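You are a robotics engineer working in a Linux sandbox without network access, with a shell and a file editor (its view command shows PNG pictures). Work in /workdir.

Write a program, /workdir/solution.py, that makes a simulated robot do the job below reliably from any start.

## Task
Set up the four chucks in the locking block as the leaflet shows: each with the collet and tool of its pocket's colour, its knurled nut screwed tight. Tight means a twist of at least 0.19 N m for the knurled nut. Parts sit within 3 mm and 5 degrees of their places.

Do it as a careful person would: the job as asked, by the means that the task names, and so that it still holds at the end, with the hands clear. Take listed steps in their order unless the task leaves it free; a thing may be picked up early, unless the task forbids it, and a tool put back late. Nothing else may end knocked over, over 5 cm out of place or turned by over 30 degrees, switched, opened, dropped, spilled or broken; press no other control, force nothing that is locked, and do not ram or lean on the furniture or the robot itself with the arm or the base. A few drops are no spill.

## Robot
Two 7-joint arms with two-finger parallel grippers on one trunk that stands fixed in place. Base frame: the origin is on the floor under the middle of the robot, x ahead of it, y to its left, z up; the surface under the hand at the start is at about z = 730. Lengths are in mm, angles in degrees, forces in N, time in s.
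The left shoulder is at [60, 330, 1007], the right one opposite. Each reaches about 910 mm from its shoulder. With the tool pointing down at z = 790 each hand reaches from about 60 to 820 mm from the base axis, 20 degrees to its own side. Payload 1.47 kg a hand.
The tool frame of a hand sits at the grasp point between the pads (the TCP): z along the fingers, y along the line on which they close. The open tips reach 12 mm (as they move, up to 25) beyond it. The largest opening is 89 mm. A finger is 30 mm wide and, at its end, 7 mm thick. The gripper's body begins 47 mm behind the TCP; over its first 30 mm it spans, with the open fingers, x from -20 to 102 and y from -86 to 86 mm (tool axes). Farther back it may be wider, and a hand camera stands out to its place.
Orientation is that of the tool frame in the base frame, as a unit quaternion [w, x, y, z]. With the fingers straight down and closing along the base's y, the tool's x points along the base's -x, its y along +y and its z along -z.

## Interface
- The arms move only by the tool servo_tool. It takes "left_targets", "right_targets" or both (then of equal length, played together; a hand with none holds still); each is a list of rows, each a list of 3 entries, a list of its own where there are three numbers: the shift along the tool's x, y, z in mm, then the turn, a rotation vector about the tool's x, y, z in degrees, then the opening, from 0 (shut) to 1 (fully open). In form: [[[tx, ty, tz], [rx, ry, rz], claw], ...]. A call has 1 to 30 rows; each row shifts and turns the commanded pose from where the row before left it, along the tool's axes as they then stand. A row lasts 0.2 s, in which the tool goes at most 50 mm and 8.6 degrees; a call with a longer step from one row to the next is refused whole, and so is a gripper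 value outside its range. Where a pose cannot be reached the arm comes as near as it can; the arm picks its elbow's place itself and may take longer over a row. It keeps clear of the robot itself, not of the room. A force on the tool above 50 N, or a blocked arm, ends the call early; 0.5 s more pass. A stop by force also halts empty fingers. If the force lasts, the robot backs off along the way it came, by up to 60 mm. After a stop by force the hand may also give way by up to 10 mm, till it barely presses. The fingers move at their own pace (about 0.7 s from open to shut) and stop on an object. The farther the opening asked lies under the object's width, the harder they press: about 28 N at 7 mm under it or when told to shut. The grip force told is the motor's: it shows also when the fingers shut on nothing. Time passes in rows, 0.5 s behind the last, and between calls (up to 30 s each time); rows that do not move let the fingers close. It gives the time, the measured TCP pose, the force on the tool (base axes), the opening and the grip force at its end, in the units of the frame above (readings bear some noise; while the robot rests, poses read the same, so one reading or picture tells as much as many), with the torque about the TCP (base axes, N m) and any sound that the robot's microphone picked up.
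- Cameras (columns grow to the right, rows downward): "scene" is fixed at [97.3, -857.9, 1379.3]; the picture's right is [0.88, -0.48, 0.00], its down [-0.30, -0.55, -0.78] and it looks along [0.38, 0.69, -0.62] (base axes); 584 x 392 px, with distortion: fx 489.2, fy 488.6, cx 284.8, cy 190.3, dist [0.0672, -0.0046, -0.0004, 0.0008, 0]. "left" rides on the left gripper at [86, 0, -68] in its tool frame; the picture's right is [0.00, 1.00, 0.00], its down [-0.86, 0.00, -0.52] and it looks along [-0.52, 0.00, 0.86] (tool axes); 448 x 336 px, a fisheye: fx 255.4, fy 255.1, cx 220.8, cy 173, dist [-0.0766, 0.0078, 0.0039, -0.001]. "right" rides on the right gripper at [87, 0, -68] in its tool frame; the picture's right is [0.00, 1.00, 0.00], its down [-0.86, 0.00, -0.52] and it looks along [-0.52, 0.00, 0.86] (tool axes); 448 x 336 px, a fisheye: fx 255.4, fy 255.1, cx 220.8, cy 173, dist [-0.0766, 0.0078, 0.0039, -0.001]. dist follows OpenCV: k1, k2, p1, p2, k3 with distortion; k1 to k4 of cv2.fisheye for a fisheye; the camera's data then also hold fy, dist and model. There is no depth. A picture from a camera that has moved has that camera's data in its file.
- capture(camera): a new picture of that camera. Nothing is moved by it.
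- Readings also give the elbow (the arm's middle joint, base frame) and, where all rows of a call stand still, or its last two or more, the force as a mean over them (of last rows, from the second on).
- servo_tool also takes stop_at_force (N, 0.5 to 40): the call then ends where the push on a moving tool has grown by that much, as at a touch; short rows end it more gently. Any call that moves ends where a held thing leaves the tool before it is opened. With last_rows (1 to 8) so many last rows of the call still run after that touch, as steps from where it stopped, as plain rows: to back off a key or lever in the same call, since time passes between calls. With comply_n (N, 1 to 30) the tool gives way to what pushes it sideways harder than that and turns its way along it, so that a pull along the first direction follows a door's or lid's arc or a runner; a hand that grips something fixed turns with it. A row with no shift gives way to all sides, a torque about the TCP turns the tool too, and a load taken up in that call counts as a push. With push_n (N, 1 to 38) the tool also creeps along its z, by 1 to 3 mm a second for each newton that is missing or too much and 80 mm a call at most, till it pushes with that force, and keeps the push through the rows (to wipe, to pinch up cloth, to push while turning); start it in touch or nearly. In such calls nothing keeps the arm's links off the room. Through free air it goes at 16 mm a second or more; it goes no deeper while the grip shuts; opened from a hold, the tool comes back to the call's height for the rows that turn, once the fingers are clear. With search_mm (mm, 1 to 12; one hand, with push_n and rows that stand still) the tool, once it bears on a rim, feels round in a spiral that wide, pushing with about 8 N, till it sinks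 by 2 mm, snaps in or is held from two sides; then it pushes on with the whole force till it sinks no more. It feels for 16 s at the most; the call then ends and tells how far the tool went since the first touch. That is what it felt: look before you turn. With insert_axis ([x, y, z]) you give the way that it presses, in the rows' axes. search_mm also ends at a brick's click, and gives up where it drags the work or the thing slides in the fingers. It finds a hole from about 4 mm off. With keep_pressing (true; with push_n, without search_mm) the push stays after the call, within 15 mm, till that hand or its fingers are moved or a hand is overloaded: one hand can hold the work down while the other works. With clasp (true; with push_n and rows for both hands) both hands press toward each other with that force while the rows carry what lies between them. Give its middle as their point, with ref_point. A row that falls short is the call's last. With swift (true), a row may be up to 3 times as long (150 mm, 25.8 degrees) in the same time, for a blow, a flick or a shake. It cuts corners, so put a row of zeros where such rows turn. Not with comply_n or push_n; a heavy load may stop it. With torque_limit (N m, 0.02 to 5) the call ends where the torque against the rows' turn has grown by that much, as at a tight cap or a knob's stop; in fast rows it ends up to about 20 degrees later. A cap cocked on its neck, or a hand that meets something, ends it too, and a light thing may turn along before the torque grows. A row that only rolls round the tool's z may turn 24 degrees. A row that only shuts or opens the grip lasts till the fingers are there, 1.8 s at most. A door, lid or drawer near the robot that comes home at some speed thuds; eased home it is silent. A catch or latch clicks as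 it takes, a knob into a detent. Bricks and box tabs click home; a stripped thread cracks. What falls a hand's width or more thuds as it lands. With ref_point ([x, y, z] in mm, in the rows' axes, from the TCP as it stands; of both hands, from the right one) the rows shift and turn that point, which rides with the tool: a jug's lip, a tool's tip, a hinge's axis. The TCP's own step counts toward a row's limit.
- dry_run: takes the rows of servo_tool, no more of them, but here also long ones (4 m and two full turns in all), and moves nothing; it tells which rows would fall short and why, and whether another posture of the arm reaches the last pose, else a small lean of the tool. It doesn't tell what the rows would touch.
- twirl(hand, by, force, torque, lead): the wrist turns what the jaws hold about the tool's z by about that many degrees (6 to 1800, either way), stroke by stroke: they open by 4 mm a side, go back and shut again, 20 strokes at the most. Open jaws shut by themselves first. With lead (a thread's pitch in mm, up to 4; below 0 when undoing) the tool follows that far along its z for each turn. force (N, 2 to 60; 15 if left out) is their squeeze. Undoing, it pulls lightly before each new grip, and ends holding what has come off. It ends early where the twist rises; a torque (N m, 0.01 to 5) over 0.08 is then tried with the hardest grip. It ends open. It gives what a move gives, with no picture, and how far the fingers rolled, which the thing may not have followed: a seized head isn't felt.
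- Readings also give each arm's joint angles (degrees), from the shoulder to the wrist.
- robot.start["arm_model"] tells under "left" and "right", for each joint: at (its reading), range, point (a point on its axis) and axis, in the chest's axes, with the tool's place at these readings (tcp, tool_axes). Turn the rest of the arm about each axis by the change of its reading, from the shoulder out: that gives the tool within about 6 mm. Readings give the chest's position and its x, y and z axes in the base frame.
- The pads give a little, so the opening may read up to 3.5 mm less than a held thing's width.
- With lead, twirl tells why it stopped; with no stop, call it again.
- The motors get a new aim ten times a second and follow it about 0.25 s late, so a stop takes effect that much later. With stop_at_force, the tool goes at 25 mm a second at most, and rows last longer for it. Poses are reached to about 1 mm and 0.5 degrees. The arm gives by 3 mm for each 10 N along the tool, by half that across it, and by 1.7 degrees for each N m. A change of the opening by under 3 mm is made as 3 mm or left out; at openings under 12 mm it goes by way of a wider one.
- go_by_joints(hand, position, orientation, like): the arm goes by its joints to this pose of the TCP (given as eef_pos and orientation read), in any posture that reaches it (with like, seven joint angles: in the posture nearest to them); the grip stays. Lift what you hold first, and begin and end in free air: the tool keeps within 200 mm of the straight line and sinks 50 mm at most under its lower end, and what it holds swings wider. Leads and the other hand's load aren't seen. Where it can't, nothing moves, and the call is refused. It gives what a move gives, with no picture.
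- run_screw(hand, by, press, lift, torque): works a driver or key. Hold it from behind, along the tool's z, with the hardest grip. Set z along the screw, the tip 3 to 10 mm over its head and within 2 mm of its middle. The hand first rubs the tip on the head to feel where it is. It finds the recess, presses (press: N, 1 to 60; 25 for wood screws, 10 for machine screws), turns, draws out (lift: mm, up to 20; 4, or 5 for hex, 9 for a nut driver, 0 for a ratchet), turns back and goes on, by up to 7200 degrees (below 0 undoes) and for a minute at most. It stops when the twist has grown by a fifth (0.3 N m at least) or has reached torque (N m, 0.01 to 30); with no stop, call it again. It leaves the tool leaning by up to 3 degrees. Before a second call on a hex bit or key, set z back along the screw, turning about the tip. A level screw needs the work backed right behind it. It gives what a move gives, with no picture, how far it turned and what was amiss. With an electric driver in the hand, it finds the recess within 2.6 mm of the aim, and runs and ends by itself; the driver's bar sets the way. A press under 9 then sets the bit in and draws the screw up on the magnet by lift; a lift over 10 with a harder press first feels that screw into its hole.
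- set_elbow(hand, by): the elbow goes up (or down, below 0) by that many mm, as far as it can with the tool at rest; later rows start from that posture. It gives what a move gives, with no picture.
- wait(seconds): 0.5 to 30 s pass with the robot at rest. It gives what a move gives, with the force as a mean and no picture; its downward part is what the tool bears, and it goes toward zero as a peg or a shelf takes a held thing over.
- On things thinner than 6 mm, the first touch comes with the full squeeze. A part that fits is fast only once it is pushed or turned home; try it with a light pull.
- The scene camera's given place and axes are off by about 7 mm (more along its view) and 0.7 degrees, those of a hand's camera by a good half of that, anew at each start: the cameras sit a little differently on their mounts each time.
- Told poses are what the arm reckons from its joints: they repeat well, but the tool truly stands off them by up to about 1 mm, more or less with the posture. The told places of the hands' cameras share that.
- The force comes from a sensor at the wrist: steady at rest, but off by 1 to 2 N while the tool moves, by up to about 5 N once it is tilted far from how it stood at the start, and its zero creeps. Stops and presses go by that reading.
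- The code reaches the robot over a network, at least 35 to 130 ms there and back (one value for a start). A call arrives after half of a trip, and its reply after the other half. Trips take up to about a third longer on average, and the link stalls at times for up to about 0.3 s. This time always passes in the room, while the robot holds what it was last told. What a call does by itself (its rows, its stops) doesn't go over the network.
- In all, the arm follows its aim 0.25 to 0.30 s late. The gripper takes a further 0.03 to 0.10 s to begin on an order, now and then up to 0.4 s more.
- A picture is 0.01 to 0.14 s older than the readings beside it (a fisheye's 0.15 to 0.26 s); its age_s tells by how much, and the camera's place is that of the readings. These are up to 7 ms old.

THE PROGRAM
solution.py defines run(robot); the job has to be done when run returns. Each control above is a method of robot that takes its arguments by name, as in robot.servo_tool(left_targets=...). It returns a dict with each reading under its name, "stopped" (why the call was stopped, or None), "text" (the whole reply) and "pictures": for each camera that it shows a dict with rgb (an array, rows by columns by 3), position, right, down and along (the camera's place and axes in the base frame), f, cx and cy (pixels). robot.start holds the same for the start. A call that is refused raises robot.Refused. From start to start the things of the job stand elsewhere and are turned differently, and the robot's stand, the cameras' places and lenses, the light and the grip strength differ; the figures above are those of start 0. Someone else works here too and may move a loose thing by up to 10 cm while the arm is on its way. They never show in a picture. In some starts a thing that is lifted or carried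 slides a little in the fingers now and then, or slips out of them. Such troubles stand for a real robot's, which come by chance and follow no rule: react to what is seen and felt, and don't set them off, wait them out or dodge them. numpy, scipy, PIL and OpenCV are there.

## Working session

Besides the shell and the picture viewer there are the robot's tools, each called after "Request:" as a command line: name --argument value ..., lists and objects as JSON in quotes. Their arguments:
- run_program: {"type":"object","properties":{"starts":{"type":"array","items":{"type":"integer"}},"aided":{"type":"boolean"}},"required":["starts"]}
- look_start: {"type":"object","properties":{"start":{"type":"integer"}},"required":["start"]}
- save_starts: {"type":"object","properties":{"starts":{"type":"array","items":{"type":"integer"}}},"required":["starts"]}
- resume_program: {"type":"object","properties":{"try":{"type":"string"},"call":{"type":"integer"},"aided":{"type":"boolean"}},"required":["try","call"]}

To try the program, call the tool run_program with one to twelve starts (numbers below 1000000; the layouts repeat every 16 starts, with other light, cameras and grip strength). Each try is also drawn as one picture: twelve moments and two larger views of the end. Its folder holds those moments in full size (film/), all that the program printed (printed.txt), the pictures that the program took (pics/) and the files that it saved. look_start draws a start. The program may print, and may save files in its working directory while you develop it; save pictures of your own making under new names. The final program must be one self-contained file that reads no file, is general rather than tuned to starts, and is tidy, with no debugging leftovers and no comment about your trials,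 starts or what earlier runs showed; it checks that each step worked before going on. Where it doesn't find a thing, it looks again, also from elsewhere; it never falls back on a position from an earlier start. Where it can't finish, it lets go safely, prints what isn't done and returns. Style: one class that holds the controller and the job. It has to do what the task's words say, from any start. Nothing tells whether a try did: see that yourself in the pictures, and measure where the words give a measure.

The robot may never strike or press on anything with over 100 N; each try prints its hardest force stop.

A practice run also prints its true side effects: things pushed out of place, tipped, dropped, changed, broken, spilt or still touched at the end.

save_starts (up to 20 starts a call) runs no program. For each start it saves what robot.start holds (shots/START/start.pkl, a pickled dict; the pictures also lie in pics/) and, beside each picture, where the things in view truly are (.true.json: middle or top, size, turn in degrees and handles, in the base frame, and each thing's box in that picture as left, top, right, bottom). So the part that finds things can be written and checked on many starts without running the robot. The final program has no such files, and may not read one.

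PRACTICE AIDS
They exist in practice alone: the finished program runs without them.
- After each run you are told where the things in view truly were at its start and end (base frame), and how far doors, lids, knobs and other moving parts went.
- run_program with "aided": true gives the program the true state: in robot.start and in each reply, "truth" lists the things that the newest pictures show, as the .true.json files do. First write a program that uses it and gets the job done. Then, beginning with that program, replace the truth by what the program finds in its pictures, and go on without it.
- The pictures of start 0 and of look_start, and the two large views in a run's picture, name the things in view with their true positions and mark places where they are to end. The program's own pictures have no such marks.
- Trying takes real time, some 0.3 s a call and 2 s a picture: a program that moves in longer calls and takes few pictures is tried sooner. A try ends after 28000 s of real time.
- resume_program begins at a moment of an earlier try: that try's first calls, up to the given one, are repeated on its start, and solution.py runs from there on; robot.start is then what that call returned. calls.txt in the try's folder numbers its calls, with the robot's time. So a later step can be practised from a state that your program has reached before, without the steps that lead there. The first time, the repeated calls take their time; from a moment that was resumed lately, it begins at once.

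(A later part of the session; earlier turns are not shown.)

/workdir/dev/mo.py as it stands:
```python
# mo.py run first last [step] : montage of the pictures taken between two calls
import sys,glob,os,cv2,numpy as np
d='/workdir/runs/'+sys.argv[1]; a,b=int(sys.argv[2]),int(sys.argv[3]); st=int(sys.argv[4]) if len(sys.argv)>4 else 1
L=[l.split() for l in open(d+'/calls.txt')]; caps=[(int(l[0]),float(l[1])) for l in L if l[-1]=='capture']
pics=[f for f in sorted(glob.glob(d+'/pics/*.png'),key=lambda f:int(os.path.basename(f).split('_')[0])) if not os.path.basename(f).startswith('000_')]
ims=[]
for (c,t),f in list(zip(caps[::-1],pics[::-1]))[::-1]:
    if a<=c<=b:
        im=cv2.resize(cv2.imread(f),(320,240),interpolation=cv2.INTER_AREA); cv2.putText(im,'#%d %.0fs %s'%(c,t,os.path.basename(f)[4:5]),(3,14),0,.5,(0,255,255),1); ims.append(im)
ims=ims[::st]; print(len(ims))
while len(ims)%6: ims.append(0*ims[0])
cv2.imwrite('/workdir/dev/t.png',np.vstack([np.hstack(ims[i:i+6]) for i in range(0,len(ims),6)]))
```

View /workdir/dev/t.png

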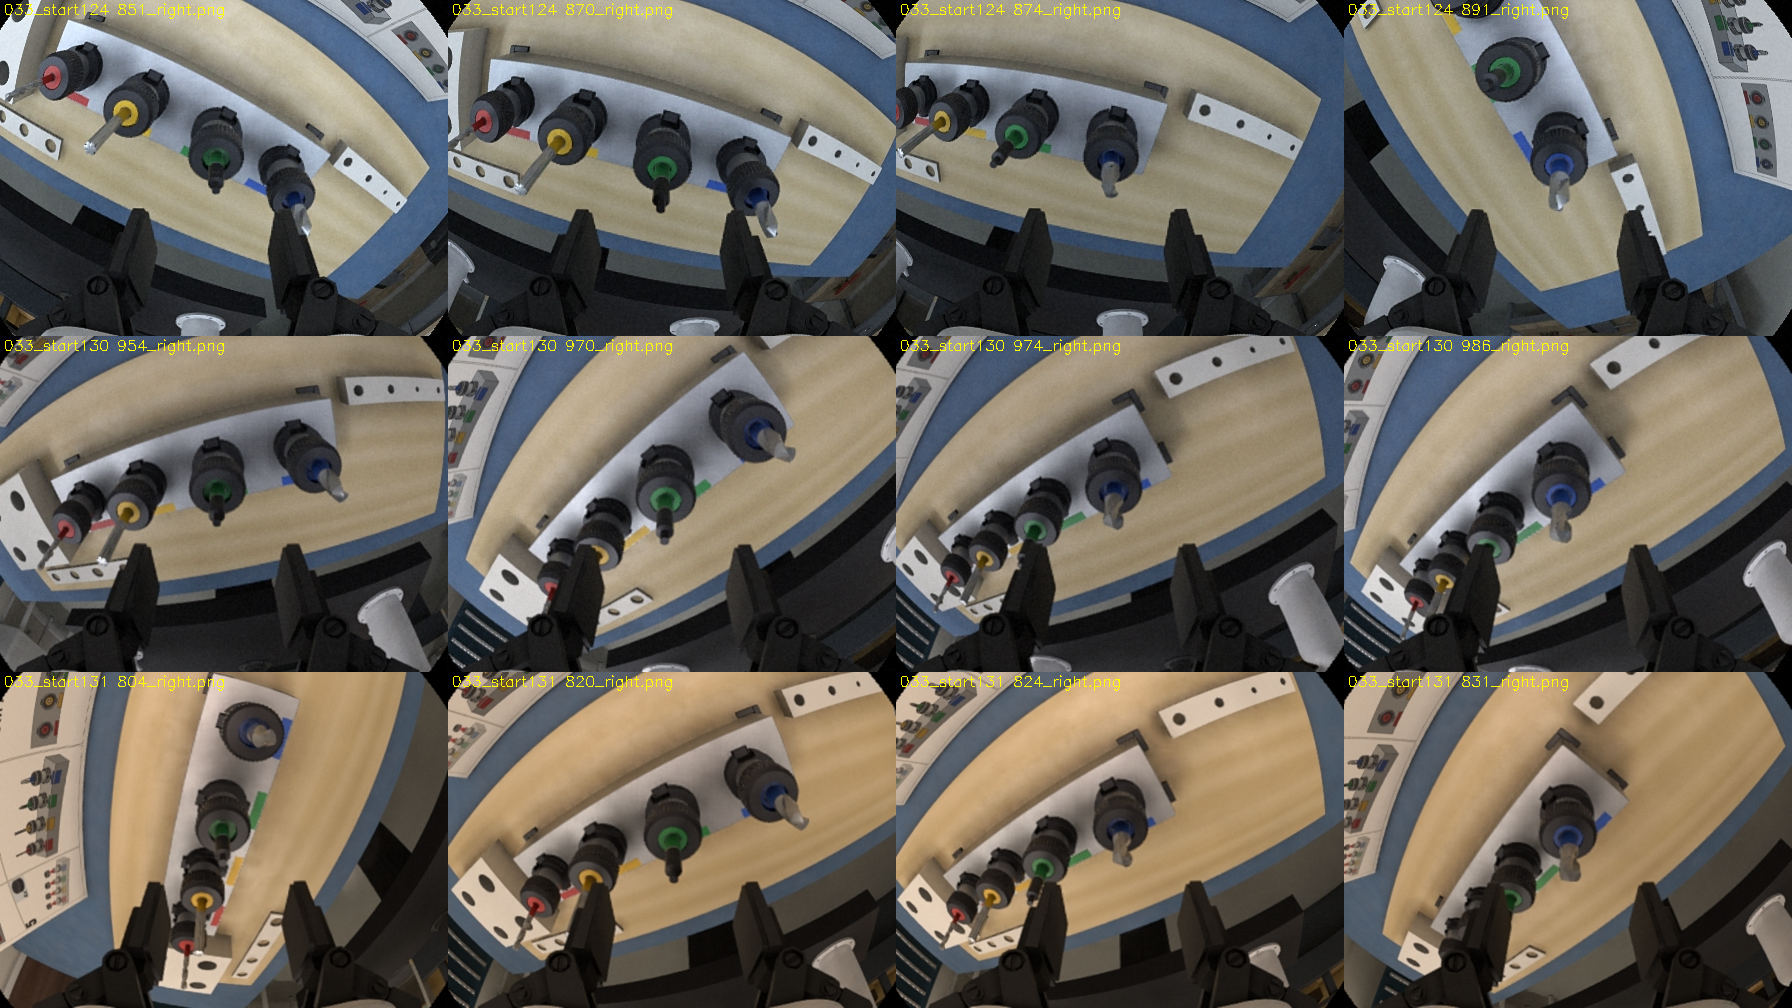

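Request:
run_program --starts '[132,133,134,135,136,137,138,139]'

```text
start 132: the program ran to its end; ended at 1424 s after 740 calls; force stops 0; side effects: none; picture: runs/034_start132/film.png
truly, at the start (base frame, mm): collet chuck middle [591.0, 85.0, 788.0], turned 148.0 degrees; red collet middle [377.0, 228.0, 759.0], turned 158.0 degrees; twist drill middle [529.0, -275.0, 788.0], turned -90.0 degrees; collet chuck middle [518.0, 429.0, 788.0], turned 146.0 degrees; yellow collet middle [404.0, 418.0, 759.0], turned -153.0 degrees; reamer middle [529.0, -325.0, 789.0], turned -90.0 degrees; collet chuck middle [587.0, 186.0, 788.0], turned 154.0 degrees; green collet middle [350.0, 73.0, 759.0], turned -87.0 degrees; edge finder middle [529.0, -225.0, 781.0], turned -90.0 degrees; collet chuck middle [664.0, 417.0, 752.0], turned 92.0 degrees; blue collet middle [302.0, 324.0, 759.0], turned -13.0 degrees; spot drill middle [529.0, -175.0, 783.0], turned -90.0 degrees; knurled nut middle [368.0, -100.0, 753.0], turned -112.0 degrees; knurled nut middle [439.0, -173.0, 753.0], turned -105.0 degrees; knurled nut middle [340.0, -11.0, 753.0], turned -29.0 degrees; knurled nut middle [595.0, -345.0, 753.0], turned 150.0 degrees
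truly, at the end (base frame, mm): collet chuck middle [489.0, -8.0, 794.0], turned 90.0 degrees; red collet middle [489.0, 142.0, 835.0], turned 145.0 degrees; twist drill middle [489.0, 142.0, 864.0], turned -60.0 degrees; collet chuck middle [489.0, 67.0, 794.0], turned 92.0 degrees; yellow collet middle [488.0, 67.0, 835.0], turned -116.0 degrees; reamer middle [488.0, 67.0, 865.0], turned -62.0 degrees; collet chuck middle [489.0, -83.0, 794.0], turned 92.0 degrees; green collet middle [489.0, -7.0, 835.0], turned -88.0 degrees; edge finder middle [489.0, -7.0, 857.0], turned -76.0 degrees; collet chuck middle [489.0, 142.0, 794.0], turned -88.0 degrees; blue collet middle [490.0, -83.0, 835.0], turned -46.0 degrees; spot drill middle [490.0, -83.0, 859.0], turned -76.0 degrees; knurled nut middle [489.0, -83.0, 841.0], turned -116.0 degrees; knurled nut middle [489.0, 142.0, 841.0], turned -149.0 degrees; knurled nut middle [489.0, -8.0, 841.0], turned -26.0 degrees; knurled nut middle [489.0, 67.0, 841.0], turned 178.0 degrees
All four chucks are set up and their nuts are tight.

start 133: the program ran to its end; ended at 70 s after 38 calls; force stops 0; side effects: none; picture: runs/034_start133/film.png
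truly, at the start (base frame, mm): collet chuck middle [456.0, 295.0, 788.0], turned 177.0 degrees; red collet middle [641.0, 273.0, 759.0], turned 119.0 degrees; twist drill middle [679.0, -225.0, 788.0], turned -90.0 degrees; collet chuck middle [753.0, 436.0, 788.0], turned -159.0 degrees; yellow collet middle [450.0, 26.0, 759.0], turned 39.0 degrees; reamer middle [679.0, -275.0, 789.0], turned -90.0 degrees; collet chuck middle [497.0, 103.0, 788.0], turned 74.0 degrees; green collet middle [551.0, 99.0, 759.0], turned 90.0 degrees; edge finder middle [679.0, -175.0, 781.0], turned -90.0 degrees; collet chuck middle [433.0, 474.0, 776.0], turned 143.0 degrees; blue collet middle [751.0, 351.0, 759.0], turned -142.0 degrees; spot drill middle [679.0, -125.0, 783.0], turned -90.0 degrees; knurled nut middle [530.0, 37.0, 753.0], turned -105.0 degrees; knurled nut middle [746.0, 41.0, 753.0], turned -165.0 degrees; knurled nut middle [751.0, -183.0, 753.0], turned -159.0 degrees; knurled nut middle [595.0, -271.0, 753.0], turned -112.0 degrees
truly, at the end (base frame, mm): collet chuck middle [456.0, 295.0, 788.0], turned 177.0 degrees; red collet middle [641.0, 273.0, 759.0], turned 119.0 degrees; twist drill middle [679.0, -225.0, 788.0], turned -90.0 degrees; collet chuck middle [753.0, 436.0, 788.0], turned -159.0 degrees; yellow collet middle [450.0, 26.0, 759.0], turned 39.0 degrees; reamer middle [679.0, -275.0, 789.0], turned -90.0 degrees; collet chuck middle [497.0, 103.0, 788.0], turned 74.0 degrees; green collet middle [551.0, 99.0, 759.0], turned 90.0 degrees; edge finder middle [679.0, -175.0, 781.0], turned -90.0 degrees; collet chuck middle [433.0, 474.0, 776.0], turned 143.0 degrees; blue collet middle [751.0, 351.0, 759.0], turned -142.0 degrees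; spot drill middle [679.0, -125.0, 783.0], turned -90.0 degrees; knurled nut middle [530.0, 37.0, 753.0], turned -105.0 degrees; knurled nut middle [746.0, 41.0, 753.0], turned -165.0 degrees; knurled nut middle [751.0, -183.0, 753.0], turned -159.0 degrees; knurled nut middle [595.0, -271.0, 753.0], turned -112.0 degrees
Trouble: the pictures of the left hand do not fit the board
Not done: the red pocket lacks its chuck, collet, tool, nut.
Not done: the yellow pocket lacks its chuck, collet, tool, nut.
Not done: the green pocket lacks its chuck, collet, tool, nut.
Not done: the blue pocket lacks its chuck, collet, tool, nut.

start 134: the program ran to its end; ended at 1391 s after 774 calls; force stops 0; side effects: none; picture: runs/034_start134/film.png
truly, at the start (base frame, mm): collet chuck middle [646.0, 268.0, 788.0], turned 161.0 degrees; red collet middle [358.0, 173.0, 759.0], turned -151.0 degrees; twist drill middle [579.0, -425.0, 788.0], turned -90.0 degrees; collet chuck middle [659.0, 175.0, 788.0], turned -117.0 degrees; yellow collet middle [464.0, -9.0, 759.0], turned 57.0 degrees; reamer middle [579.0, -475.0, 789.0], turned -90.0 degrees; collet chuck middle [643.0, -78.0, 788.0], turned -28.0 degrees; green collet middle [417.0, 265.0, 759.0], turned -12.0 degrees; edge finder middle [579.0, -375.0, 781.0], turned -90.0 degrees; collet chuck middle [621.0, 68.0, 788.0], turned -177.0 degrees; blue collet middle [360.0, -118.0, 759.0], turned -179.0 degrees; spot drill middle [579.0, -325.0, 783.0], turned -90.0 degrees; knurled nut middle [414.0, -312.0, 753.0], turned 131.0 degrees; knurled nut middle [677.0, -464.0, 750.0], turned -130.0 degrees; knurled nut middle [342.0, -515.0, 748.0], turned -151.0 degrees; knurled nut middle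 [522.0, -496.0, 753.0], turned -158.0 degrees
truly, at the end (base frame, mm): collet chuck middle [539.0, -158.0, 794.0], turned 90.0 degrees; red collet middle [539.0, -7.0, 835.0], turned -150.0 degrees; twist drill middle [540.0, -7.0, 864.0], turned -62.0 degrees; collet chuck middle [539.0, -8.0, 794.0], turned -90.0 degrees; reamer middle [539.0, -82.0, 865.0], turned -60.0 degrees; collet chuck middle [539.0, -233.0, 794.0], turned -91.0 degrees; green collet middle [539.0, -158.0, 835.0], turned -45.0 degrees; edge finder middle [539.0, -158.0, 857.0], turned -78.0 degrees; collet chuck middle [539.0, -83.0, 794.0], turned -88.0 degrees; blue collet middle [539.0, -232.0, 835.0], turned 167.0 degrees; spot drill middle [540.0, -232.0, 859.0], turned -78.0 degrees; knurled nut middle [539.0, -233.0, 841.0], turned 128.0 degrees; knurled nut middle [539.0, -83.0, 841.0], turned -104.0 degrees; knurled nut middle [539.0, -8.0, 841.0], turned 45.0 degrees; knurled nut middle [539.0, -158.0, 841.0], turned -131.0 degrees
All four chucks are set up and their nuts are tight.

start 135: the program ran to its end; ended at 1542 s after 892 calls; force stops 0; side effects: none; picture: runs/034_start135/film.png
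truly, at the start (base frame, mm): collet chuck middle [742.0, 327.0, 788.0], turned 10.0 degrees; red collet middle [428.0, 370.0, 741.0], turned 144.0 degrees; twist drill middle [679.0, -275.0, 788.0], turned -90.0 degrees; collet chuck middle [706.0, 426.0, 788.0], turned -142.0 degrees; yellow collet middle [531.0, 254.0, 759.0], turned 28.0 degrees; reamer middle [679.0, -325.0, 789.0], turned -90.0 degrees; collet chuck middle [589.0, 275.0, 791.0], turned -90.0 degrees; green collet middle [544.0, 440.0, 747.0], turned 115.0 degrees; edge finder middle [679.0, -225.0, 781.0], turned -90.0 degrees; collet chuck middle [747.0, 35.0, 788.0], turned -118.0 degrees; blue collet middle [556.0, -20.0, 759.0], turned 145.0 degrees; spot drill middle [679.0, -175.0, 783.0], turned -90.0 degrees; knurled nut middle [451.0, 32.0, 753.0], turned 55.0 degrees; knurled nut middle [492.0, -94.0, 753.0], turned 45.0 degrees; knurled nut middle [759.0, -310.0, 753.0], turned 161.0 degrees; knurled nut middle [579.0, -256.0, 753.0], turned -26.0 degrees
truly, at the end (base frame, mm): collet chuck middle [639.0, 142.0, 794.0], turned 92.0 degrees; red collet middle [638.0, 142.0, 835.0], turned 10.0 degrees; twist drill middle [638.0, 142.0, 864.0], turned -61.0 degrees; collet chuck middle [639.0, -8.0, 794.0], turned -88.0 degrees; yellow collet middle [638.0, 67.0, 835.0], turned 9.0 degrees; reamer middle [638.0, 67.0, 865.0], turned -61.0 degrees; collet chuck middle [639.0, -83.0, 794.0], turned -88.0 degrees; green collet middle [639.0, -7.0, 835.0], turned 85.0 degrees; edge finder middle [638.0, -7.0, 857.0], turned -75.0 degrees; collet chuck middle [639.0, 67.0, 794.0], turned -88.0 degrees; blue collet middle [639.0, -82.0, 835.0], turned 41.0 degrees; spot drill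 middle [639.0, -82.0, 859.0], turned -90.0 degrees; knurled nut middle [639.0, 142.0, 841.0], turned 46.0 degrees; knurled nut middle [639.0, -8.0, 841.0], turned 46.0 degrees; knurled nut middle [639.0, 67.0, 841.0], turned -117.0 degrees; knurled nut middle [639.0, -83.0, 841.0], turned -15.0 degrees
Trouble: a move ended early: stopped in row 6 (right hand): the held thing left the tool; the commanded pose is now the measured one
Trouble: the nut is no longer where it was
All four chucks are set up and their nuts are tight.

start 136: the program ran to its end; ended at 1511 s after 789 calls; force stops 0; side effects: none; picture: runs/034_start136/film.png
truly, at the start (base frame, mm): collet chuck middle [469.0, 376.0, 788.0], turned 78.0 degrees; red collet middle [602.0, 90.0, 759.0], turned 72.0 degrees; twist drill middle [529.0, -325.0, 788.0], turned -90.0 degrees; collet chuck middle [414.0, 144.0, 763.0], turned 150.0 degrees; yellow collet middle [562.0, -32.0, 759.0], turned 25.0 degrees; reamer middle [529.0, -375.0, 789.0], turned -90.0 degrees; collet chuck middle [404.0, 28.0, 788.0], turned -107.0 degrees; green collet middle [371.0, 348.0, 759.0], turned -169.0 degrees; edge finder middle [529.0, -275.0, 781.0], turned -90.0 degrees; collet chuck middle [667.0, 467.0, 751.0], turned 120.0 degrees; blue collet middle [387.0, 255.0, 759.0], turned 153.0 degrees; spot drill middle [529.0, -225.0, 783.0], turned -90.0 degrees; knurled nut middle [337.0, -127.0, 753.0], turned 11.0 degrees; knurled nut middle [345.0, -238.0, 753.0], turned 63.0 degrees; knurled nut middle [467.0, -259.0, 753.0], turned 115.0 degrees; knurled nut middle [338.0, -407.0, 753.0], turned -162.0 degrees
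truly, at the end (base frame, mm): collet chuck middle [489.0, 17.0, 794.0], turned 91.0 degrees; red collet middle [488.0, 92.0, 835.0], turned 70.0 degrees; twist drill middle [489.0, 92.0, 864.0], turned -48.0 degrees; collet chuck middle [489.0, 92.0, 794.0], turned 89.0 degrees; yellow collet middle [489.0, 17.0, 835.0], turned 41.0 degrees; reamer middle [489.0, 17.0, 865.0], turned -61.0 degrees; collet chuck middle [489.0, -58.0, 794.0], turned -88.0 degrees; green collet middle [489.0, -57.0, 835.0], turned 173.0 degrees; edge finder middle [489.0, -57.0, 857.0], turned -75.0 degrees; collet chuck middle [489.0, -133.0, 794.0], turned 92.0 degrees; blue collet middle [490.0, -132.0, 835.0], turned 12.0 degrees; spot drill middle [490.0, -132.0, 859.0], turned -89.0 degrees; knurled nut middle [489.0, -58.0, 841.0], turned 13.0 degrees; knurled nut middle [489.0, -133.0, 841.0], turned 63.0 degrees; knurled nut middle [489.0, 92.0, 841.0], turned 140.0 degrees; knurled nut middle [489.0, 17.0, 841.0], turned -100.0 degrees
Trouble: a move ended early: stopped in row 7 (left hand): the held thing left the tool; the commanded pose is now the measured one
All four chucks are set up and their nuts are tight.

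start 137: the program ran to its end; ended at 1377 s after 738 calls; force stops 0; side effects: none; picture: runs/034_start137/film.png
truly, at the start (base frame, mm): collet chuck middle [516.0, 24.0, 788.0], turned -41.0 degrees; red collet middle [458.0, -45.0, 759.0], turned 119.0 degrees; twist drill middle [679.0, -375.0, 788.0], turned -90.0 degrees; collet chuck middle [759.0, 260.0, 788.0], turned -45.0 degrees; yellow collet middle [691.0, 345.0, 747.0], turned -152.0 degrees; reamer middle [679.0, -425.0, 789.0], turned -90.0 degrees; collet chuck middle [549.0, 319.0, 788.0], turned -117.0 degrees; green collet middle [434.0, 151.0, 747.0], turned -25.0 degrees; edge finder middle [679.0, -325.0, 781.0], turned -90.0 degrees; collet chuck middle [719.0, 47.0, 788.0], turned -94.0 degrees; blue collet middle [528.0, 184.0, 759.0], turned -50.0 degrees; spot drill middle [679.0, -275.0, 783.0], turned -90.0 degrees; knurled nut middle [543.0, -107.0, 753.0], turned 143.0 degrees; knurled nut middle [506.0, -412.0, 753.0], turned -150.0 degrees; knurled nut middle [596.0, -478.0, 750.0], turned -25.0 degrees; knurled nut middle [454.0, -243.0, 753.0], turned 150.0 degrees
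truly, at the end (base frame, mm): collet chuck middle [638.0, -183.0, 794.0], turned -91.0 degrees; red collet middle [639.0, 42.0, 835.0], turned 128.0 degrees; twist drill middle [639.0, 42.0, 864.0], turned -60.0 degrees; collet chuck middle [639.0, -108.0, 794.0], turned -90.0 degrees; yellow collet middle [639.0, -33.0, 835.0], turned -173.0 degrees; reamer middle [640.0, -33.0, 865.0], turned -75.0 degrees; collet chuck middle [639.0, 42.0, 794.0], turned -88.0 degrees; green collet middle [639.0, -108.0, 835.0], turned -37.0 degrees; edge finder middle [639.0, -108.0, 857.0], turned -76.0 degrees; collet chuck middle [639.0, -33.0, 794.0], turned -88.0 degrees; blue collet middle [638.0, -183.0, 835.0], turned -45.0 degrees; spot drill middle [638.0, -183.0, 859.0], turned -92.0 degrees; knurled nut middle [639.0, -108.0, 841.0], turned 86.0 degrees; knurled nut middle [639.0, -33.0, 841.0], turned -140.0 degrees; knurled nut middle [639.0, 42.0, 841.0], turned 73.0 degrees; knurled nut middle [638.0, -183.0, 841.0], turned 148.0 degrees
All four chucks are set up and their nuts are tight.

start 138: the program ran to its end; ended at 1675 s after 1032 calls; force stops 0; side effects: none; picture: runs/034_start138/film.png
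truly, at the start (base frame, mm): collet chuck middle [424.0, 15.0, 788.0], turned -70.0 degrees; red collet middle [533.0, 270.0, 759.0], turned -103.0 degrees; twist drill middle [579.0, -425.0, 788.0], turned -90.0 degrees; collet chuck middle [628.0, 292.0, 776.0], turned -11.0 degrees; yellow collet middle [460.0, -103.0, 759.0], turned 94.0 degrees; reamer middle [579.0, -475.0, 789.0], turned -90.0 degrees; collet chuck middle [645.0, 22.0, 788.0], turned -141.0 degrees; green collet middle [370.0, 271.0, 759.0], turned 100.0 degrees; edge finder middle [579.0, -375.0, 781.0], turned -90.0 degrees; collet chuck middle [657.0, 202.0, 788.0], turned 144.0 degrees; blue collet middle [649.0, -71.0, 759.0], turned 119.0 degrees; spot drill middle [579.0, -325.0, 783.0], turned -90.0 degrees; knurled nut middle [444.0, -514.0, 753.0], turned -147.0 degrees; knurled nut middle [378.0, -127.0, 753.0], turned 119.0 degrees; knurled nut middle [666.0, -387.0, 753.0], turned -116.0 degrees; knurled nut middle [384.0, -331.0, 753.0], turned -162.0 degrees
truly, at the end (base frame, mm): collet chuck middle [539.0, -7.0, 794.0], turned -88.0 degrees; red collet middle [540.0, -7.0, 835.0], turned -62.0 degrees; twist drill middle [540.0, -7.0, 864.0], turned -61.0 degrees; collet chuck middle [539.0, -82.0, 794.0], turned -88.0 degrees; yellow collet middle [540.0, -82.0, 835.0], turned 59.0 degrees; reamer middle [540.0, -82.0, 865.0], turned -62.0 degrees; collet chuck middle [539.0, -232.0, 794.0], turned -89.0 degrees; green collet middle [539.0, -157.0, 835.0], turned 81.0 degrees; edge finder middle [540.0, -157.0, 857.0], turned -75.0 degrees; collet chuck middle [539.0, -158.0, 794.0], turned 91.0 degrees; blue collet middle [540.0, -232.0, 835.0], turned 125.0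 degrees; spot drill middle [540.0, -232.0, 859.0], turned -84.0 degrees; knurled nut middle [444.0, -514.0, 753.0], turned -147.0 degrees; knurled nut middle [539.0, -158.0, 841.0], turned 124.0 degrees; knurled nut middle [539.0, -82.0, 841.0], turned -101.0 degrees; knurled nut middle [539.0, -7.0, 841.0], turned -132.0 degrees
Trouble: the green collet is no longer where it was
Not done: the blue pocket lacks its tool, nut.

start 139: the program ran to its end; ended at 1594 s after 837 calls; force stops 0; side effects: none; picture: runs/034_start139/film.png
truly, at the start (base frame, mm): collet chuck middle [439.0, 410.0, 791.0], turned -90.0 degrees; red collet middle [306.0, 93.0, 759.0], turned -174.0 degrees; twist drill middle [529.0, -225.0, 788.0], turned -90.0 degrees; collet chuck middle [479.0, 500.0, 754.0], turned -169.0 degrees; yellow collet middle [279.0, 210.0, 741.0], turned 73.0 degrees; reamer middle [529.0, -275.0, 789.0], turned -90.0 degrees; collet chuck middle [450.0, 490.0, 776.0], turned -76.0 degrees; green collet middle [381.0, 189.0, 759.0], turned 55.0 degrees; edge finder middle [529.0, -175.0, 781.0], turned -90.0 degrees; collet chuck middle [608.0, 361.0, 788.0], turned 67.0 degrees; blue collet middle [379.0, 72.0, 759.0], turned -109.0 degrees; spot drill middle [529.0, -125.0, 783.0], turned -90.0 degrees; knurled nut middle [602.0, -116.0, 753.0], turned 173.0 degrees; knurled nut middle [459.0, -182.0, 753.0], turned -49.0 degrees; knurled nut middle [352.0, -138.0, 753.0], turned -21.0 degrees; knurled nut middle [287.0, -287.0, 748.0], turned -167.0 degrees
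truly, at the end (base frame, mm): collet chuck middle [489.0, 42.0, 794.0], turned -88.0 degrees; twist drill middle [489.0, 192.0, 864.0], turned -60.0 degrees; collet chuck middle [489.0, -33.0, 794.0], turned 91.0 degrees; yellow collet middle [489.0, 117.0, 835.0], turned -42.0 degrees; reamer middle [489.0, 117.0, 865.0], turned -61.0 degrees; collet chuck middle [489.0, 117.0, 794.0], turned -89.0 degrees; green collet middle [488.0, 42.0, 835.0], turned 69.0 degrees; edge finder middle [488.0, 42.0, 857.0], turned -75.0 degrees; collet chuck middle [489.0, 192.0, 794.0], turned 91.0 degrees; blue collet middle [489.0, -33.0, 835.0], turned -111.0 degrees; spot drill middle [489.0, -33.0, 859.0], turned -92.0 degrees; knurled nut middle [489.0, 192.0, 841.0], turned 174.0 degrees; knurled nut middle [489.0, 42.0, 841.0], turned -48.0 degrees; knurled nut middle [489.0, -33.0, 841.0], turned -19.0 degrees; knurled nut middle [489.0, 117.0, 841.0], turned 163.0 degrees
Trouble: the blue collet is no longer where it was
All four chucks are set up and their nuts are tight.
```

```bash
cd /workdir && cat runs/034_start133/calls.txt && grep -n "do not fit the board" -B70 -A25 src/*.py | cut -c1-170 | sed 's/^src\/[a-z0-9_]*.py//' 
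```

```text
1 2.9 s go_by_joints
2 5.1 s go_by_joints
3 9.2 s go_by_joints
4 10.3 s wait
5 10.4 s capture
6 12.1 s go_by_joints
7 13.2 s wait
8 13.3 s capture
9 14.7 s go_by_joints
10 15.8 s wait
11 15.8 s capture
12 17.5 s go_by_joints
13 18.7 s wait
14 18.7 s capture
15 20.9 s go_by_joints
16 22.0 s wait
17 22.1 s capture
18 23.1 s servo_tool
19 25.4 s go_by_joints
20 26.3 s servo_tool
21 27.4 s wait
22 27.5 s capture
23 28.4 s servo_tool
24 30.7 s go_by_joints
25 31.5 s servo_tool
26 32.7 s wait
27 32.8 s capture
28 33.8 s servo_tool
29 39.0 s go_by_joints
30 39.8 s servo_tool
31 40.9 s wait
32 41.0 s capture
33 42.0 s servo_tool
34 44.3 s go_by_joints
35 45.1 s servo_tool
36 46.2 s wait
37 46.3 s capture
38 70.2 s go_by_joints
-49-        view.eye, view.tool = mount @ pose(error[:3], error[3:]), mount @ inverse(self.camera_seat[view.hand])
-50-        view.clear = clear_pixels(view, view.tool, 2 if error.any() else 12)
-51-        return view
-52-
-53-    def read(self, view):
-54-        """Work out what a view would show without any parts, and what its pixels look like."""
-55-        view.bare_depth, view.bare_look = fixture_backdrop(self.aim(view), self.leaflet)
-56-        board, woods = view.rgb[(view.bare_look == WOOD) & (view.clear > 0)], self.woods[view.hand]
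-57-        if len(board) > 3000:
-58-            woods.append(np.median(board, 0))
-59-        wood = np.median(woods, 0) if woods else np.array([150.0, 132.0, 102.0])
-60-        if len(board) > 3000:
-61-            wood = wood * np.clip(woods[-1].sum() / wood.sum(), 0.88, 1.2)
-62-        view.like, view.sprites = likeness(view, wood), {}
-63-        stage(view, [])
-64-        return view
-65-
-66-    def find_block(self, views):
-67-        """Put the site where the row of colour labels and pockets is; False if the views don't show it."""
-68-        xs, ys = np.arange(-300, 500, 3), np.arange(-600, 600, 3)
-69-        plane = grid(xs, ys, [BLOCK_TOP])
-70-        maps = np.zeros((BLACK + 1, len(xs), len(ys)), np.float32)
-71-        for view in map(self.aim, views):
-72-            like = likeness(view, np.percentile(view.rgb[..., 1], 80) * np.array([1.12, 1, 0.8]))
-73-            label = np.where(view.clear, like.argmax(0), UNKNOWN).astype(np.uint8)
-74-            for material, layer in enumerate(maps):
-75-                shown = sample(np.float32(label == material), project(view, plane)).reshape(layer.shape)
-76-                np.maximum(layer, cv2.GaussianBlur(shown, (0, 0), 1.2), out=layer)
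-77-        marks = [(c, -34, y + dy) for c, (_, y) in enumerate(POCKETS) for dy in (-12, 0, 12)]
-78-        marks += [(BLACK, x, y) for x, y in POCKETS]
-79-        fits = []
-80-        for yaw in range(-20, 21, 2):
-81-            score = sum(np.roll(maps[material], -np.rint(carried(turned('z', yaw), (x, y, 0))[:2] / 3).astype(int),
-82-                                (0, 1)) for material, x, y in marks) / len(marks)
-83-            row, column = np.unravel_index(score.argmax(), score.shape)
-84-            fits.append((score.max(), xs[row], ys[column], yaw))
-85-        score, x, y, yaw = max(fits)
-86-        if score > 0.45:
-87-            self.site = {hand: site @ pose((x, y, 0), yaw * UP) for hand, site in self.site.items()}
-88-        return score > 0.45
-89-
-90-    def calibrate(self, hand, views, height_slack):
-91-        """Fit an arm's site and its camera's mount to the fixtures' edges; tells which share of them then fits."""
-92-        contour, first = fixture_contour(), self.site[hand]
-93-        slack = np.array([10, 10, height_slack, 2, 3, 3, 6, 0.5, 0.5, 0.5])
-94-
-95-        def apply(values):
-96-            self.site[hand], self.camera_error[hand] = first @ pose(values[:3], values[3] * UP), values[4:]
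-97-            for view in views:
-98-                view.eye = inverse(self.site[hand]) @ view.mount @ pose(values[4:7], values[7:])
-99-
-100-        def misses(values):
-101-            apply(values * slack)
-102-            return np.concatenate([edge_misses(view, *found) for view, found in zip(views, edges)] + [values])
-103-
-104-        values = np.concatenate([np.zeros(4), self.camera_error[hand]]) / slack
-105-        for reach in (9, 6, 4, 3, 2):
-106-            edges = [matched_edges(view, contour, reach) for view in map(self.aim, views)]
-107-            values = least_squares(misses, values, loss='cauchy', f_scale=reach / 5, max_nfev=8).x
-108-            apply(values * slack)
-109-        shown = sum(np.count_nonzero(sample(view.clear, project(view, contour[:, :3]))) for view in views)
-110-        return np.exp(-misses(values) ** 2).sum() / max(shown, 1)
-111-
-112-    def calibrate_afresh(self, hand, views):
-113-        """Calibrate an arm from the block's rough place, or from places round it till the edges fit."""
-114-        rough = self.site[hand]
-115-        for shift in sorted(grid((0, -10, 10), (0, -10, 10), (0, -10, 10)), key=np.linalg.norm):
-116-            self.site[hand], self.camera_error[hand] = rough @ pose(shift), np.zeros(6)
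-117-            if self.calibrate(hand, views, 10.0) > 0.55:
-118-                return
:119:        raise RuntimeError('the pictures of the %s hand do not fit the board' % hand)
-120-
-121-    def find_leaflet(self, views):
-122-        """Find the leaning leaflet, which stands in the hands' way behind the board."""
-123-        yaws = np.arange(-20, 21, 2.5)
-124-        places = grid(np.arange(130, 300, 6), np.arange(-240, 241, 12), [TABLE_TOP])
-125-        face = grid([0], np.linspace(-0.49, 0.49, 15) * LEAFLET.width, (8, 25, 60, 120))
-126-        frames = np.array([turned('z', yaw) @ turned('y', LEAFLET.lean) for yaw in yaws])
-127-        points = np.float32(carried(frames, face) + places[:, None, None])
-128-        score = 0
-129-        for view in views:
-130-            paper = np.maximum(view.like[WHITE], view.like[FLANK]) > view.like[TABLE]
-131-            vote = np.where(paper, 1, -3 * (view.like[TABLE] > 50)) * (view.bare_look == TABLE) * view.clear
-132-            score += sample(np.float32(vote), project(view, points)).sum(2)
-133-        place, yaw = np.unravel_index(score.argmax(), score.shape)
-134-        self.leaflet = pose(places[place]) @ frames[yaw]
-135-
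-136-    # ------------------------------------------------------------------------------------------ the parts
-137-
-138-    def missing(self):
-139-        """The kinds of part of which fewer are known than the job needs."""
-140-        known = [part.model for part in self.parts]
-141-        return [model for model in OUTLINES if known.count(model) < (4 if model[1] is None else 1)]
-142-
-143-    def others(self, part):
-144-        return [other for other in self.parts if other is not part]
```

```bash
cd /workdir && python3 dev/mo.py 034_start133 0 100 && wc -l src/*.py && grep -n "^def \|^class \|^    def " src/*.py | sed 's/^src\///' | cut -c1-130
```

```text
9
   101 src/dev_tail.py
   112 src/s0_head.py
   208 src/s1_geom.py
   270 src/s2_see.py
   263 src/s3_fine.py
   220 src/s3_plan.py
   216 src/s4_class.py
   251 src/s5_move.py
   576 src/s6_job.py
  2217 total
dev_tail.py:8:def print(*a, file=None, flush=None):
dev_tail.py:12:def _model(n):
dev_tail.py:17:def centre_of(part): return carried(part.pose, UP * length_of(part.model) / 2)
dev_tail.py:18:class Dev(ChuckSetter):
dev_tail.py:20:    def call(self, control, **a):
dev_tail.py:30:    def sweep(self, hand, ground, goal, joints):
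dev_tail.py:43:    def snap(self, hand):
dev_tail.py:45:    def true(self, p):
dev_tail.py:52:    def err(self, p):
dev_tail.py:58:    def log(self, tag, part, *a):
dev_tail.py:75:    def succeeds(self, step, *a):
dev_tail.py:80:    def logfile(self): return _LOG
dev_tail.py:81:    def checkpoint(self, tag):
dev_tail.py:84:    def survey(self):
dev_tail.py:87:    def advance(self, part):
dev_tail.py:90:    def tighten(self, pocket):
dev_tail.py:93:def run(robot):
s1_geom.py:5:def unit(v):
s1_geom.py:10:def pose(position=(0, 0, 0), turn=(0, 0, 0)):
s1_geom.py:18:def turned(axis, angle):
s1_geom.py:22:def pose_along(position, z_axis, x_hint=(1.0, 0.01, 0.02)):
s1_geom.py:30:def inverse(frame):
s1_geom.py:34:def carried(frame, points):
s1_geom.py:41:def turn_between(a, b):
s1_geom.py:46:def angle_between(u, v):
s1_geom.py:50:def grid(*axes):
s1_geom.py:54:def box_skin(low, high, spacing):
s1_geom.py:60:def circle(centre, radius, count):
s1_geom.py:67:def line(start, end, count):
s1_geom.py:74:def cast_on_part(model, origins, rays, slots=True):
s1_geom.py:102:def cast_on_box(box, origin, rays):
s1_geom.py:113:def length_of(model):
s1_geom.py:117:def width_of(model, low=-np.inf, high=np.inf):
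s1_geom.py:123:def top_of(part):
s1_geom.py:128:def skin_of(model, spacing=2.0):
s1_geom.py:136:def finger_tip(width):
s1_geom.py:141:def finger_boxes(width):
s1_geom.py:153:def project(view, points):
s1_geom.py:165:def lens_rays(lens, shape):
s1_geom.py:176:def sample(image, pixels, border=0):
s1_geom.py:184:def hull_mask(view, clouds):
s1_geom.py:192:def matched_edges(view, contour, reach):
s1_geom.py:207:def edge_misses(view, points, edges, normals):
s2_see.py:3:def fixture_contour():
s2_see.py:17:def fixture_backdrop(view, leaflet):
s2_see.py:48:def sprite(view, part):
s2_see.py:56:def tints(rgb, wood):
s2_see.py:62:def make_view(hand, picture, width):
s2_see.py:73:def clear_pixels(view, tool, margin):
s2_see.py:83:def likeness(view, wood):
s2_see.py:93:def stage(view, parts):
s2_see.py:110:def pixels_in_sight(view, points):
s2_see.py:119:def aspects(model, count=200):
s2_see.py:138:def weigh(model, patches, axes, views, count=200):
s2_see.py:156:def best_views(views, point, count):
s2_see.py:167:def map_cells(points):
s2_see.py:174:def fixture_map():
s2_see.py:187:def table_map():
s2_see.py:193:def height_over_fixtures(points):
s2_see.py:198:def merit(model, patches, axes, views, count=200):
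s2_see.py:207:def climb(model, patch, axis, views, shift, lean, rounds=10):
s2_see.py:219:def new_part(model, patch, axis):
s2_see.py:224:def patch_of(part):
s2_see.py:228:def support(part, views):
s2_see.py:234:def directions(count=90):
s2_see.py:240:def fit_at(model, seed, views):
s2_see.py:251:def seeds(materials, views):
s3_fine.py:4:def rims_of(model, slots):
s3_fine.py:17:def contour_of(part, view):
s3_fine.py:38:def moved(part, frame):
s3_fine.py:42:def polish(part, views, slack, axes=None, reaches=(4, 3, 2, 1.5)):
s3_fine.py:52:    def change(values):
s3_fine.py:78:def slot_scores(part, view, angles):
s3_fine.py:87:    def slopes(shade, blur):
s3_fine.py:101:def with_slots(part, views, trust=0.0):
s3_fine.py:111:def set_down(part, axis):
s3_fine.py:118:def laid_down(part):
s3_fine.py:125:def twins(part):
s3_fine.py:130:def end_marks(tool, views):
s3_fine.py:135:    def stretches(*spans):
s3_fine.py:151:def settle(part, views, seats, hops=0):
s3_fine.py:158:    def consider(start, slack=(4, 4, 4, 15, 15, 15), reaches=(4, 3, 2, 1.5), favour=1.0):
s3_fine.py:190:def edge_maps(view):
s3_fine.py:198:def slides(part, pivot, view, count=10):
s3_fine.py:218:def fit_in_hand(part, pivot, view):
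s3_fine.py:222:    def rated(start, slack, reaches, doubt):
s3_fine.py:238:def part_gap(a, b):
s3_fine.py:245:def core_of(model):
s3_fine.py:252:def coincide(a, b):
s3_fine.py:262:def is_standing(part):
s3_plan.py:5:def raised(frame, by):
s3_plan.py:9:def terrain(leaflet, parts, allowance=0):
s3_plan.py:22:def room_over(height, frames, points):
s3_plan.py:29:def finger_points(width):
s3_plan.py:35:def body_points():
s3_plan.py:39:def hand_room(ground, frames, widths):
s3_plan.py:45:def letting_go(ground, width, seat, places, slack=0.0):
s3_plan.py:51:def spare_seat(frame, drop=0.0, cost=0.0):
s3_plan.py:55:def turns_about_z(first=0.0):
s3_plan.py:59:def turn_angles(frames, frame):
s3_plan.py:65:def grips(model):
s3_plan.py:86:def arm_chain(model, joints):
s3_plan.py:100:def arm_postures(model, side, goals, joints=None, rounds=30):
s3_plan.py:124:def strain(joints):
s3_plan.py:132:def grasp_costs(ground, grasps, width):
s3_plan.py:143:def grasp_turns(part):
s3_plan.py:148:def ways_out(ground, part):
s3_plan.py:168:def rolling_strokes(ground, part, course):
s3_plan.py:189:def pushing_strokes(ground, part, course):
s3_plan.py:205:def narrowest(width):
s3_plan.py:210:def squared(hold):
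s3_plan.py:218:def name_of(part):
s4_class.py:3:class ChuckSetter:
s4_class.py:6:    def __init__(self, robot):
s4_class.py:28:    def told_pose(self, hand):
s4_class.py:32:    def tool(self, hand):
s4_class.py:35:    def width(self, hand):
s4_class.py:38:    def joints(self, hand):
s4_class.py:41:    def start_view(self, hand):
s4_class.py:46:    def aim(self, view):
s4_class.py:53:    def read(self, view):
s4_class.py:66:    def find_block(self, views):
s4_class.py:90:    def calibrate(self, hand, views, height_slack):
s4_class.py:112:    def calibrate_afresh(self, hand, views):
s4_class.py:121:    def find_leaflet(self, views):
s4_class.py:138:    def missing(self):
s4_class.py:143:    def others(self, part):
s4_class.py:146:    def detect(self, views, rivals=()):
s4_class.py:171:    def could_be_at(self, point):
s4_class.py:176:    def ranked(self, rivals, views):
s4_class.py:183:    def adopt(self, part, views):
s4_class.py:190:    def review(self, views, point=None):
s4_class.py:206:    def confirm(self, part, views):
s5_move.py:4:    def call(self, control, **arguments):
s5_move.py:10:    def servo(self, hand, rows, **options):
s5_move.py:20:    def follow(self, hand, frames, **options):
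s5_move.py:25:    def glide(self, hand, goal, step=30.0, **options):
s5_move.py:33:    def line_up(self, hand, goal, within=0.5):
s5_move.py:44:    def require_at(self, hand, goal, within):
s5_move.py:49:    def require_free(self, stopped):
s5_move.py:54:    def lower(self, hand, goal, force=5.0, step=3.0):
s5_move.py:58:    def set_fingers(self, hand, opening):
s5_move.py:64:    def postures(self, hand, goals, joints=None):
s5_move.py:68:    def arm_room(self, hand, ground, joints):
s5_move.py:75:    def ground(self, wary=False):
s5_move.py:80:    def way_room(self, hand, ground, first, last):
s5_move.py:88:    def overhead(self, hand, frame, height, joints=None):
s5_move.py:96:    def travel(self, hand, goal):
s5_move.py:104:    def cross(self, hand, goal):
s5_move.py:122:    def sweep(self, hand, ground, goal, joints):
s5_move.py:140:    def swing(self, hand, goal, joints):
s5_move.py:146:    def park(self, hand):
s5_move.py:154:    def snap(self, hand):
s5_move.py:159:    def viewpoints(self, hand, point, choices):
s5_move.py:169:    def view_of(self, hand, point, distance, turn, lean):
s5_move.py:177:    def nearer_hand(self, point):
s5_move.py:180:    def close_views(self, point, count, views=(), target=None):
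s5_move.py:204:    def table_views(self, hand, turn=0):
s5_move.py:212:    def site_views(self, hand):
s5_move.py:219:    def feel_height(self, hand):
s5_move.py:233:    def survey(self):
s6_job.py:4:    def reach_costs(self, hand, ground, goals):
s6_job.py:12:    def taking_costs(self, ground, grasps, width):
s6_job.py:21:    def misgivings(self, hand, grasps):
s6_job.py:29:    def plan(self, part, seats, most_slant=105):
s6_job.py:61:    def placing(self, seats):
s6_job.py:73:    def final_seats(self, part):
s6_job.py:81:    def free_spots(self, part):
s6_job.py:87:    def standing_seats(self, part):
s6_job.py:98:    def lying_seats(self, part):
s6_job.py:104:    def inverted_seats(self, part):
s6_job.py:110:    def plan_for(self, part):
s6_job.py:128:    def plan_clearing(self, part):
s6_job.py:138:    def can_take(self, ground, part):
s6_job.py:148:    def course_cost(self, ground, part, course):
s6_job.py:156:    def plan_nudge(self, part):
s6_job.py:173:    def roll(self, stroke):
s6_job.py:183:    def nudge(self, part):
s6_job.py:205:    def track(self, part, hand):
s6_job.py:219:    def take(self, move):
s6_job.py:248:    def draw_in(self, hand):
s6_job.py:257:    def holds_load(self):
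s6_job.py:260:    def check_load(self):
s6_job.py:276:    def seat_shift(self, seat, view):
s6_job.py:292:    def hover(self, seats):
s6_job.py:309:    def insert(self, place):
s6_job.py:343:    def leeway(place, limit):
s6_job.py:349:    def put(self, seats):
s6_job.py:364:    def let_go(self):
s6_job.py:369:    def withdraw(self, hand):
s6_job.py:375:    def sits_right(self, part, hand):
s6_job.py:384:    def stack_up(self, part, seat):
s6_job.py:388:    def tighten(self, pocket):
s6_job.py:418:    def search(self, point=None):
s6_job.py:429:    def inspect(self, part):
s6_job.py:444:    def advance(self, part):
s6_job.py:467:    def stand_aside(self):
s6_job.py:470:    def carry_aside(self):
s6_job.py:478:    def put_aside(self):
s6_job.py:487:    def recover(self):
s6_job.py:503:    def succeeds(self, step, *arguments):
s6_job.py:512:    def attempt(self, step, *arguments):
s6_job.py:520:    def urgency(self, part, troubles):
s6_job.py:530:    def fit_all(self, kind):
s6_job.py:546:    def tighten_all(self):
s6_job.py:551:    def report(self):
s6_job.py:561:    def run(self):
s6_job.py:575:def run(robot):
```

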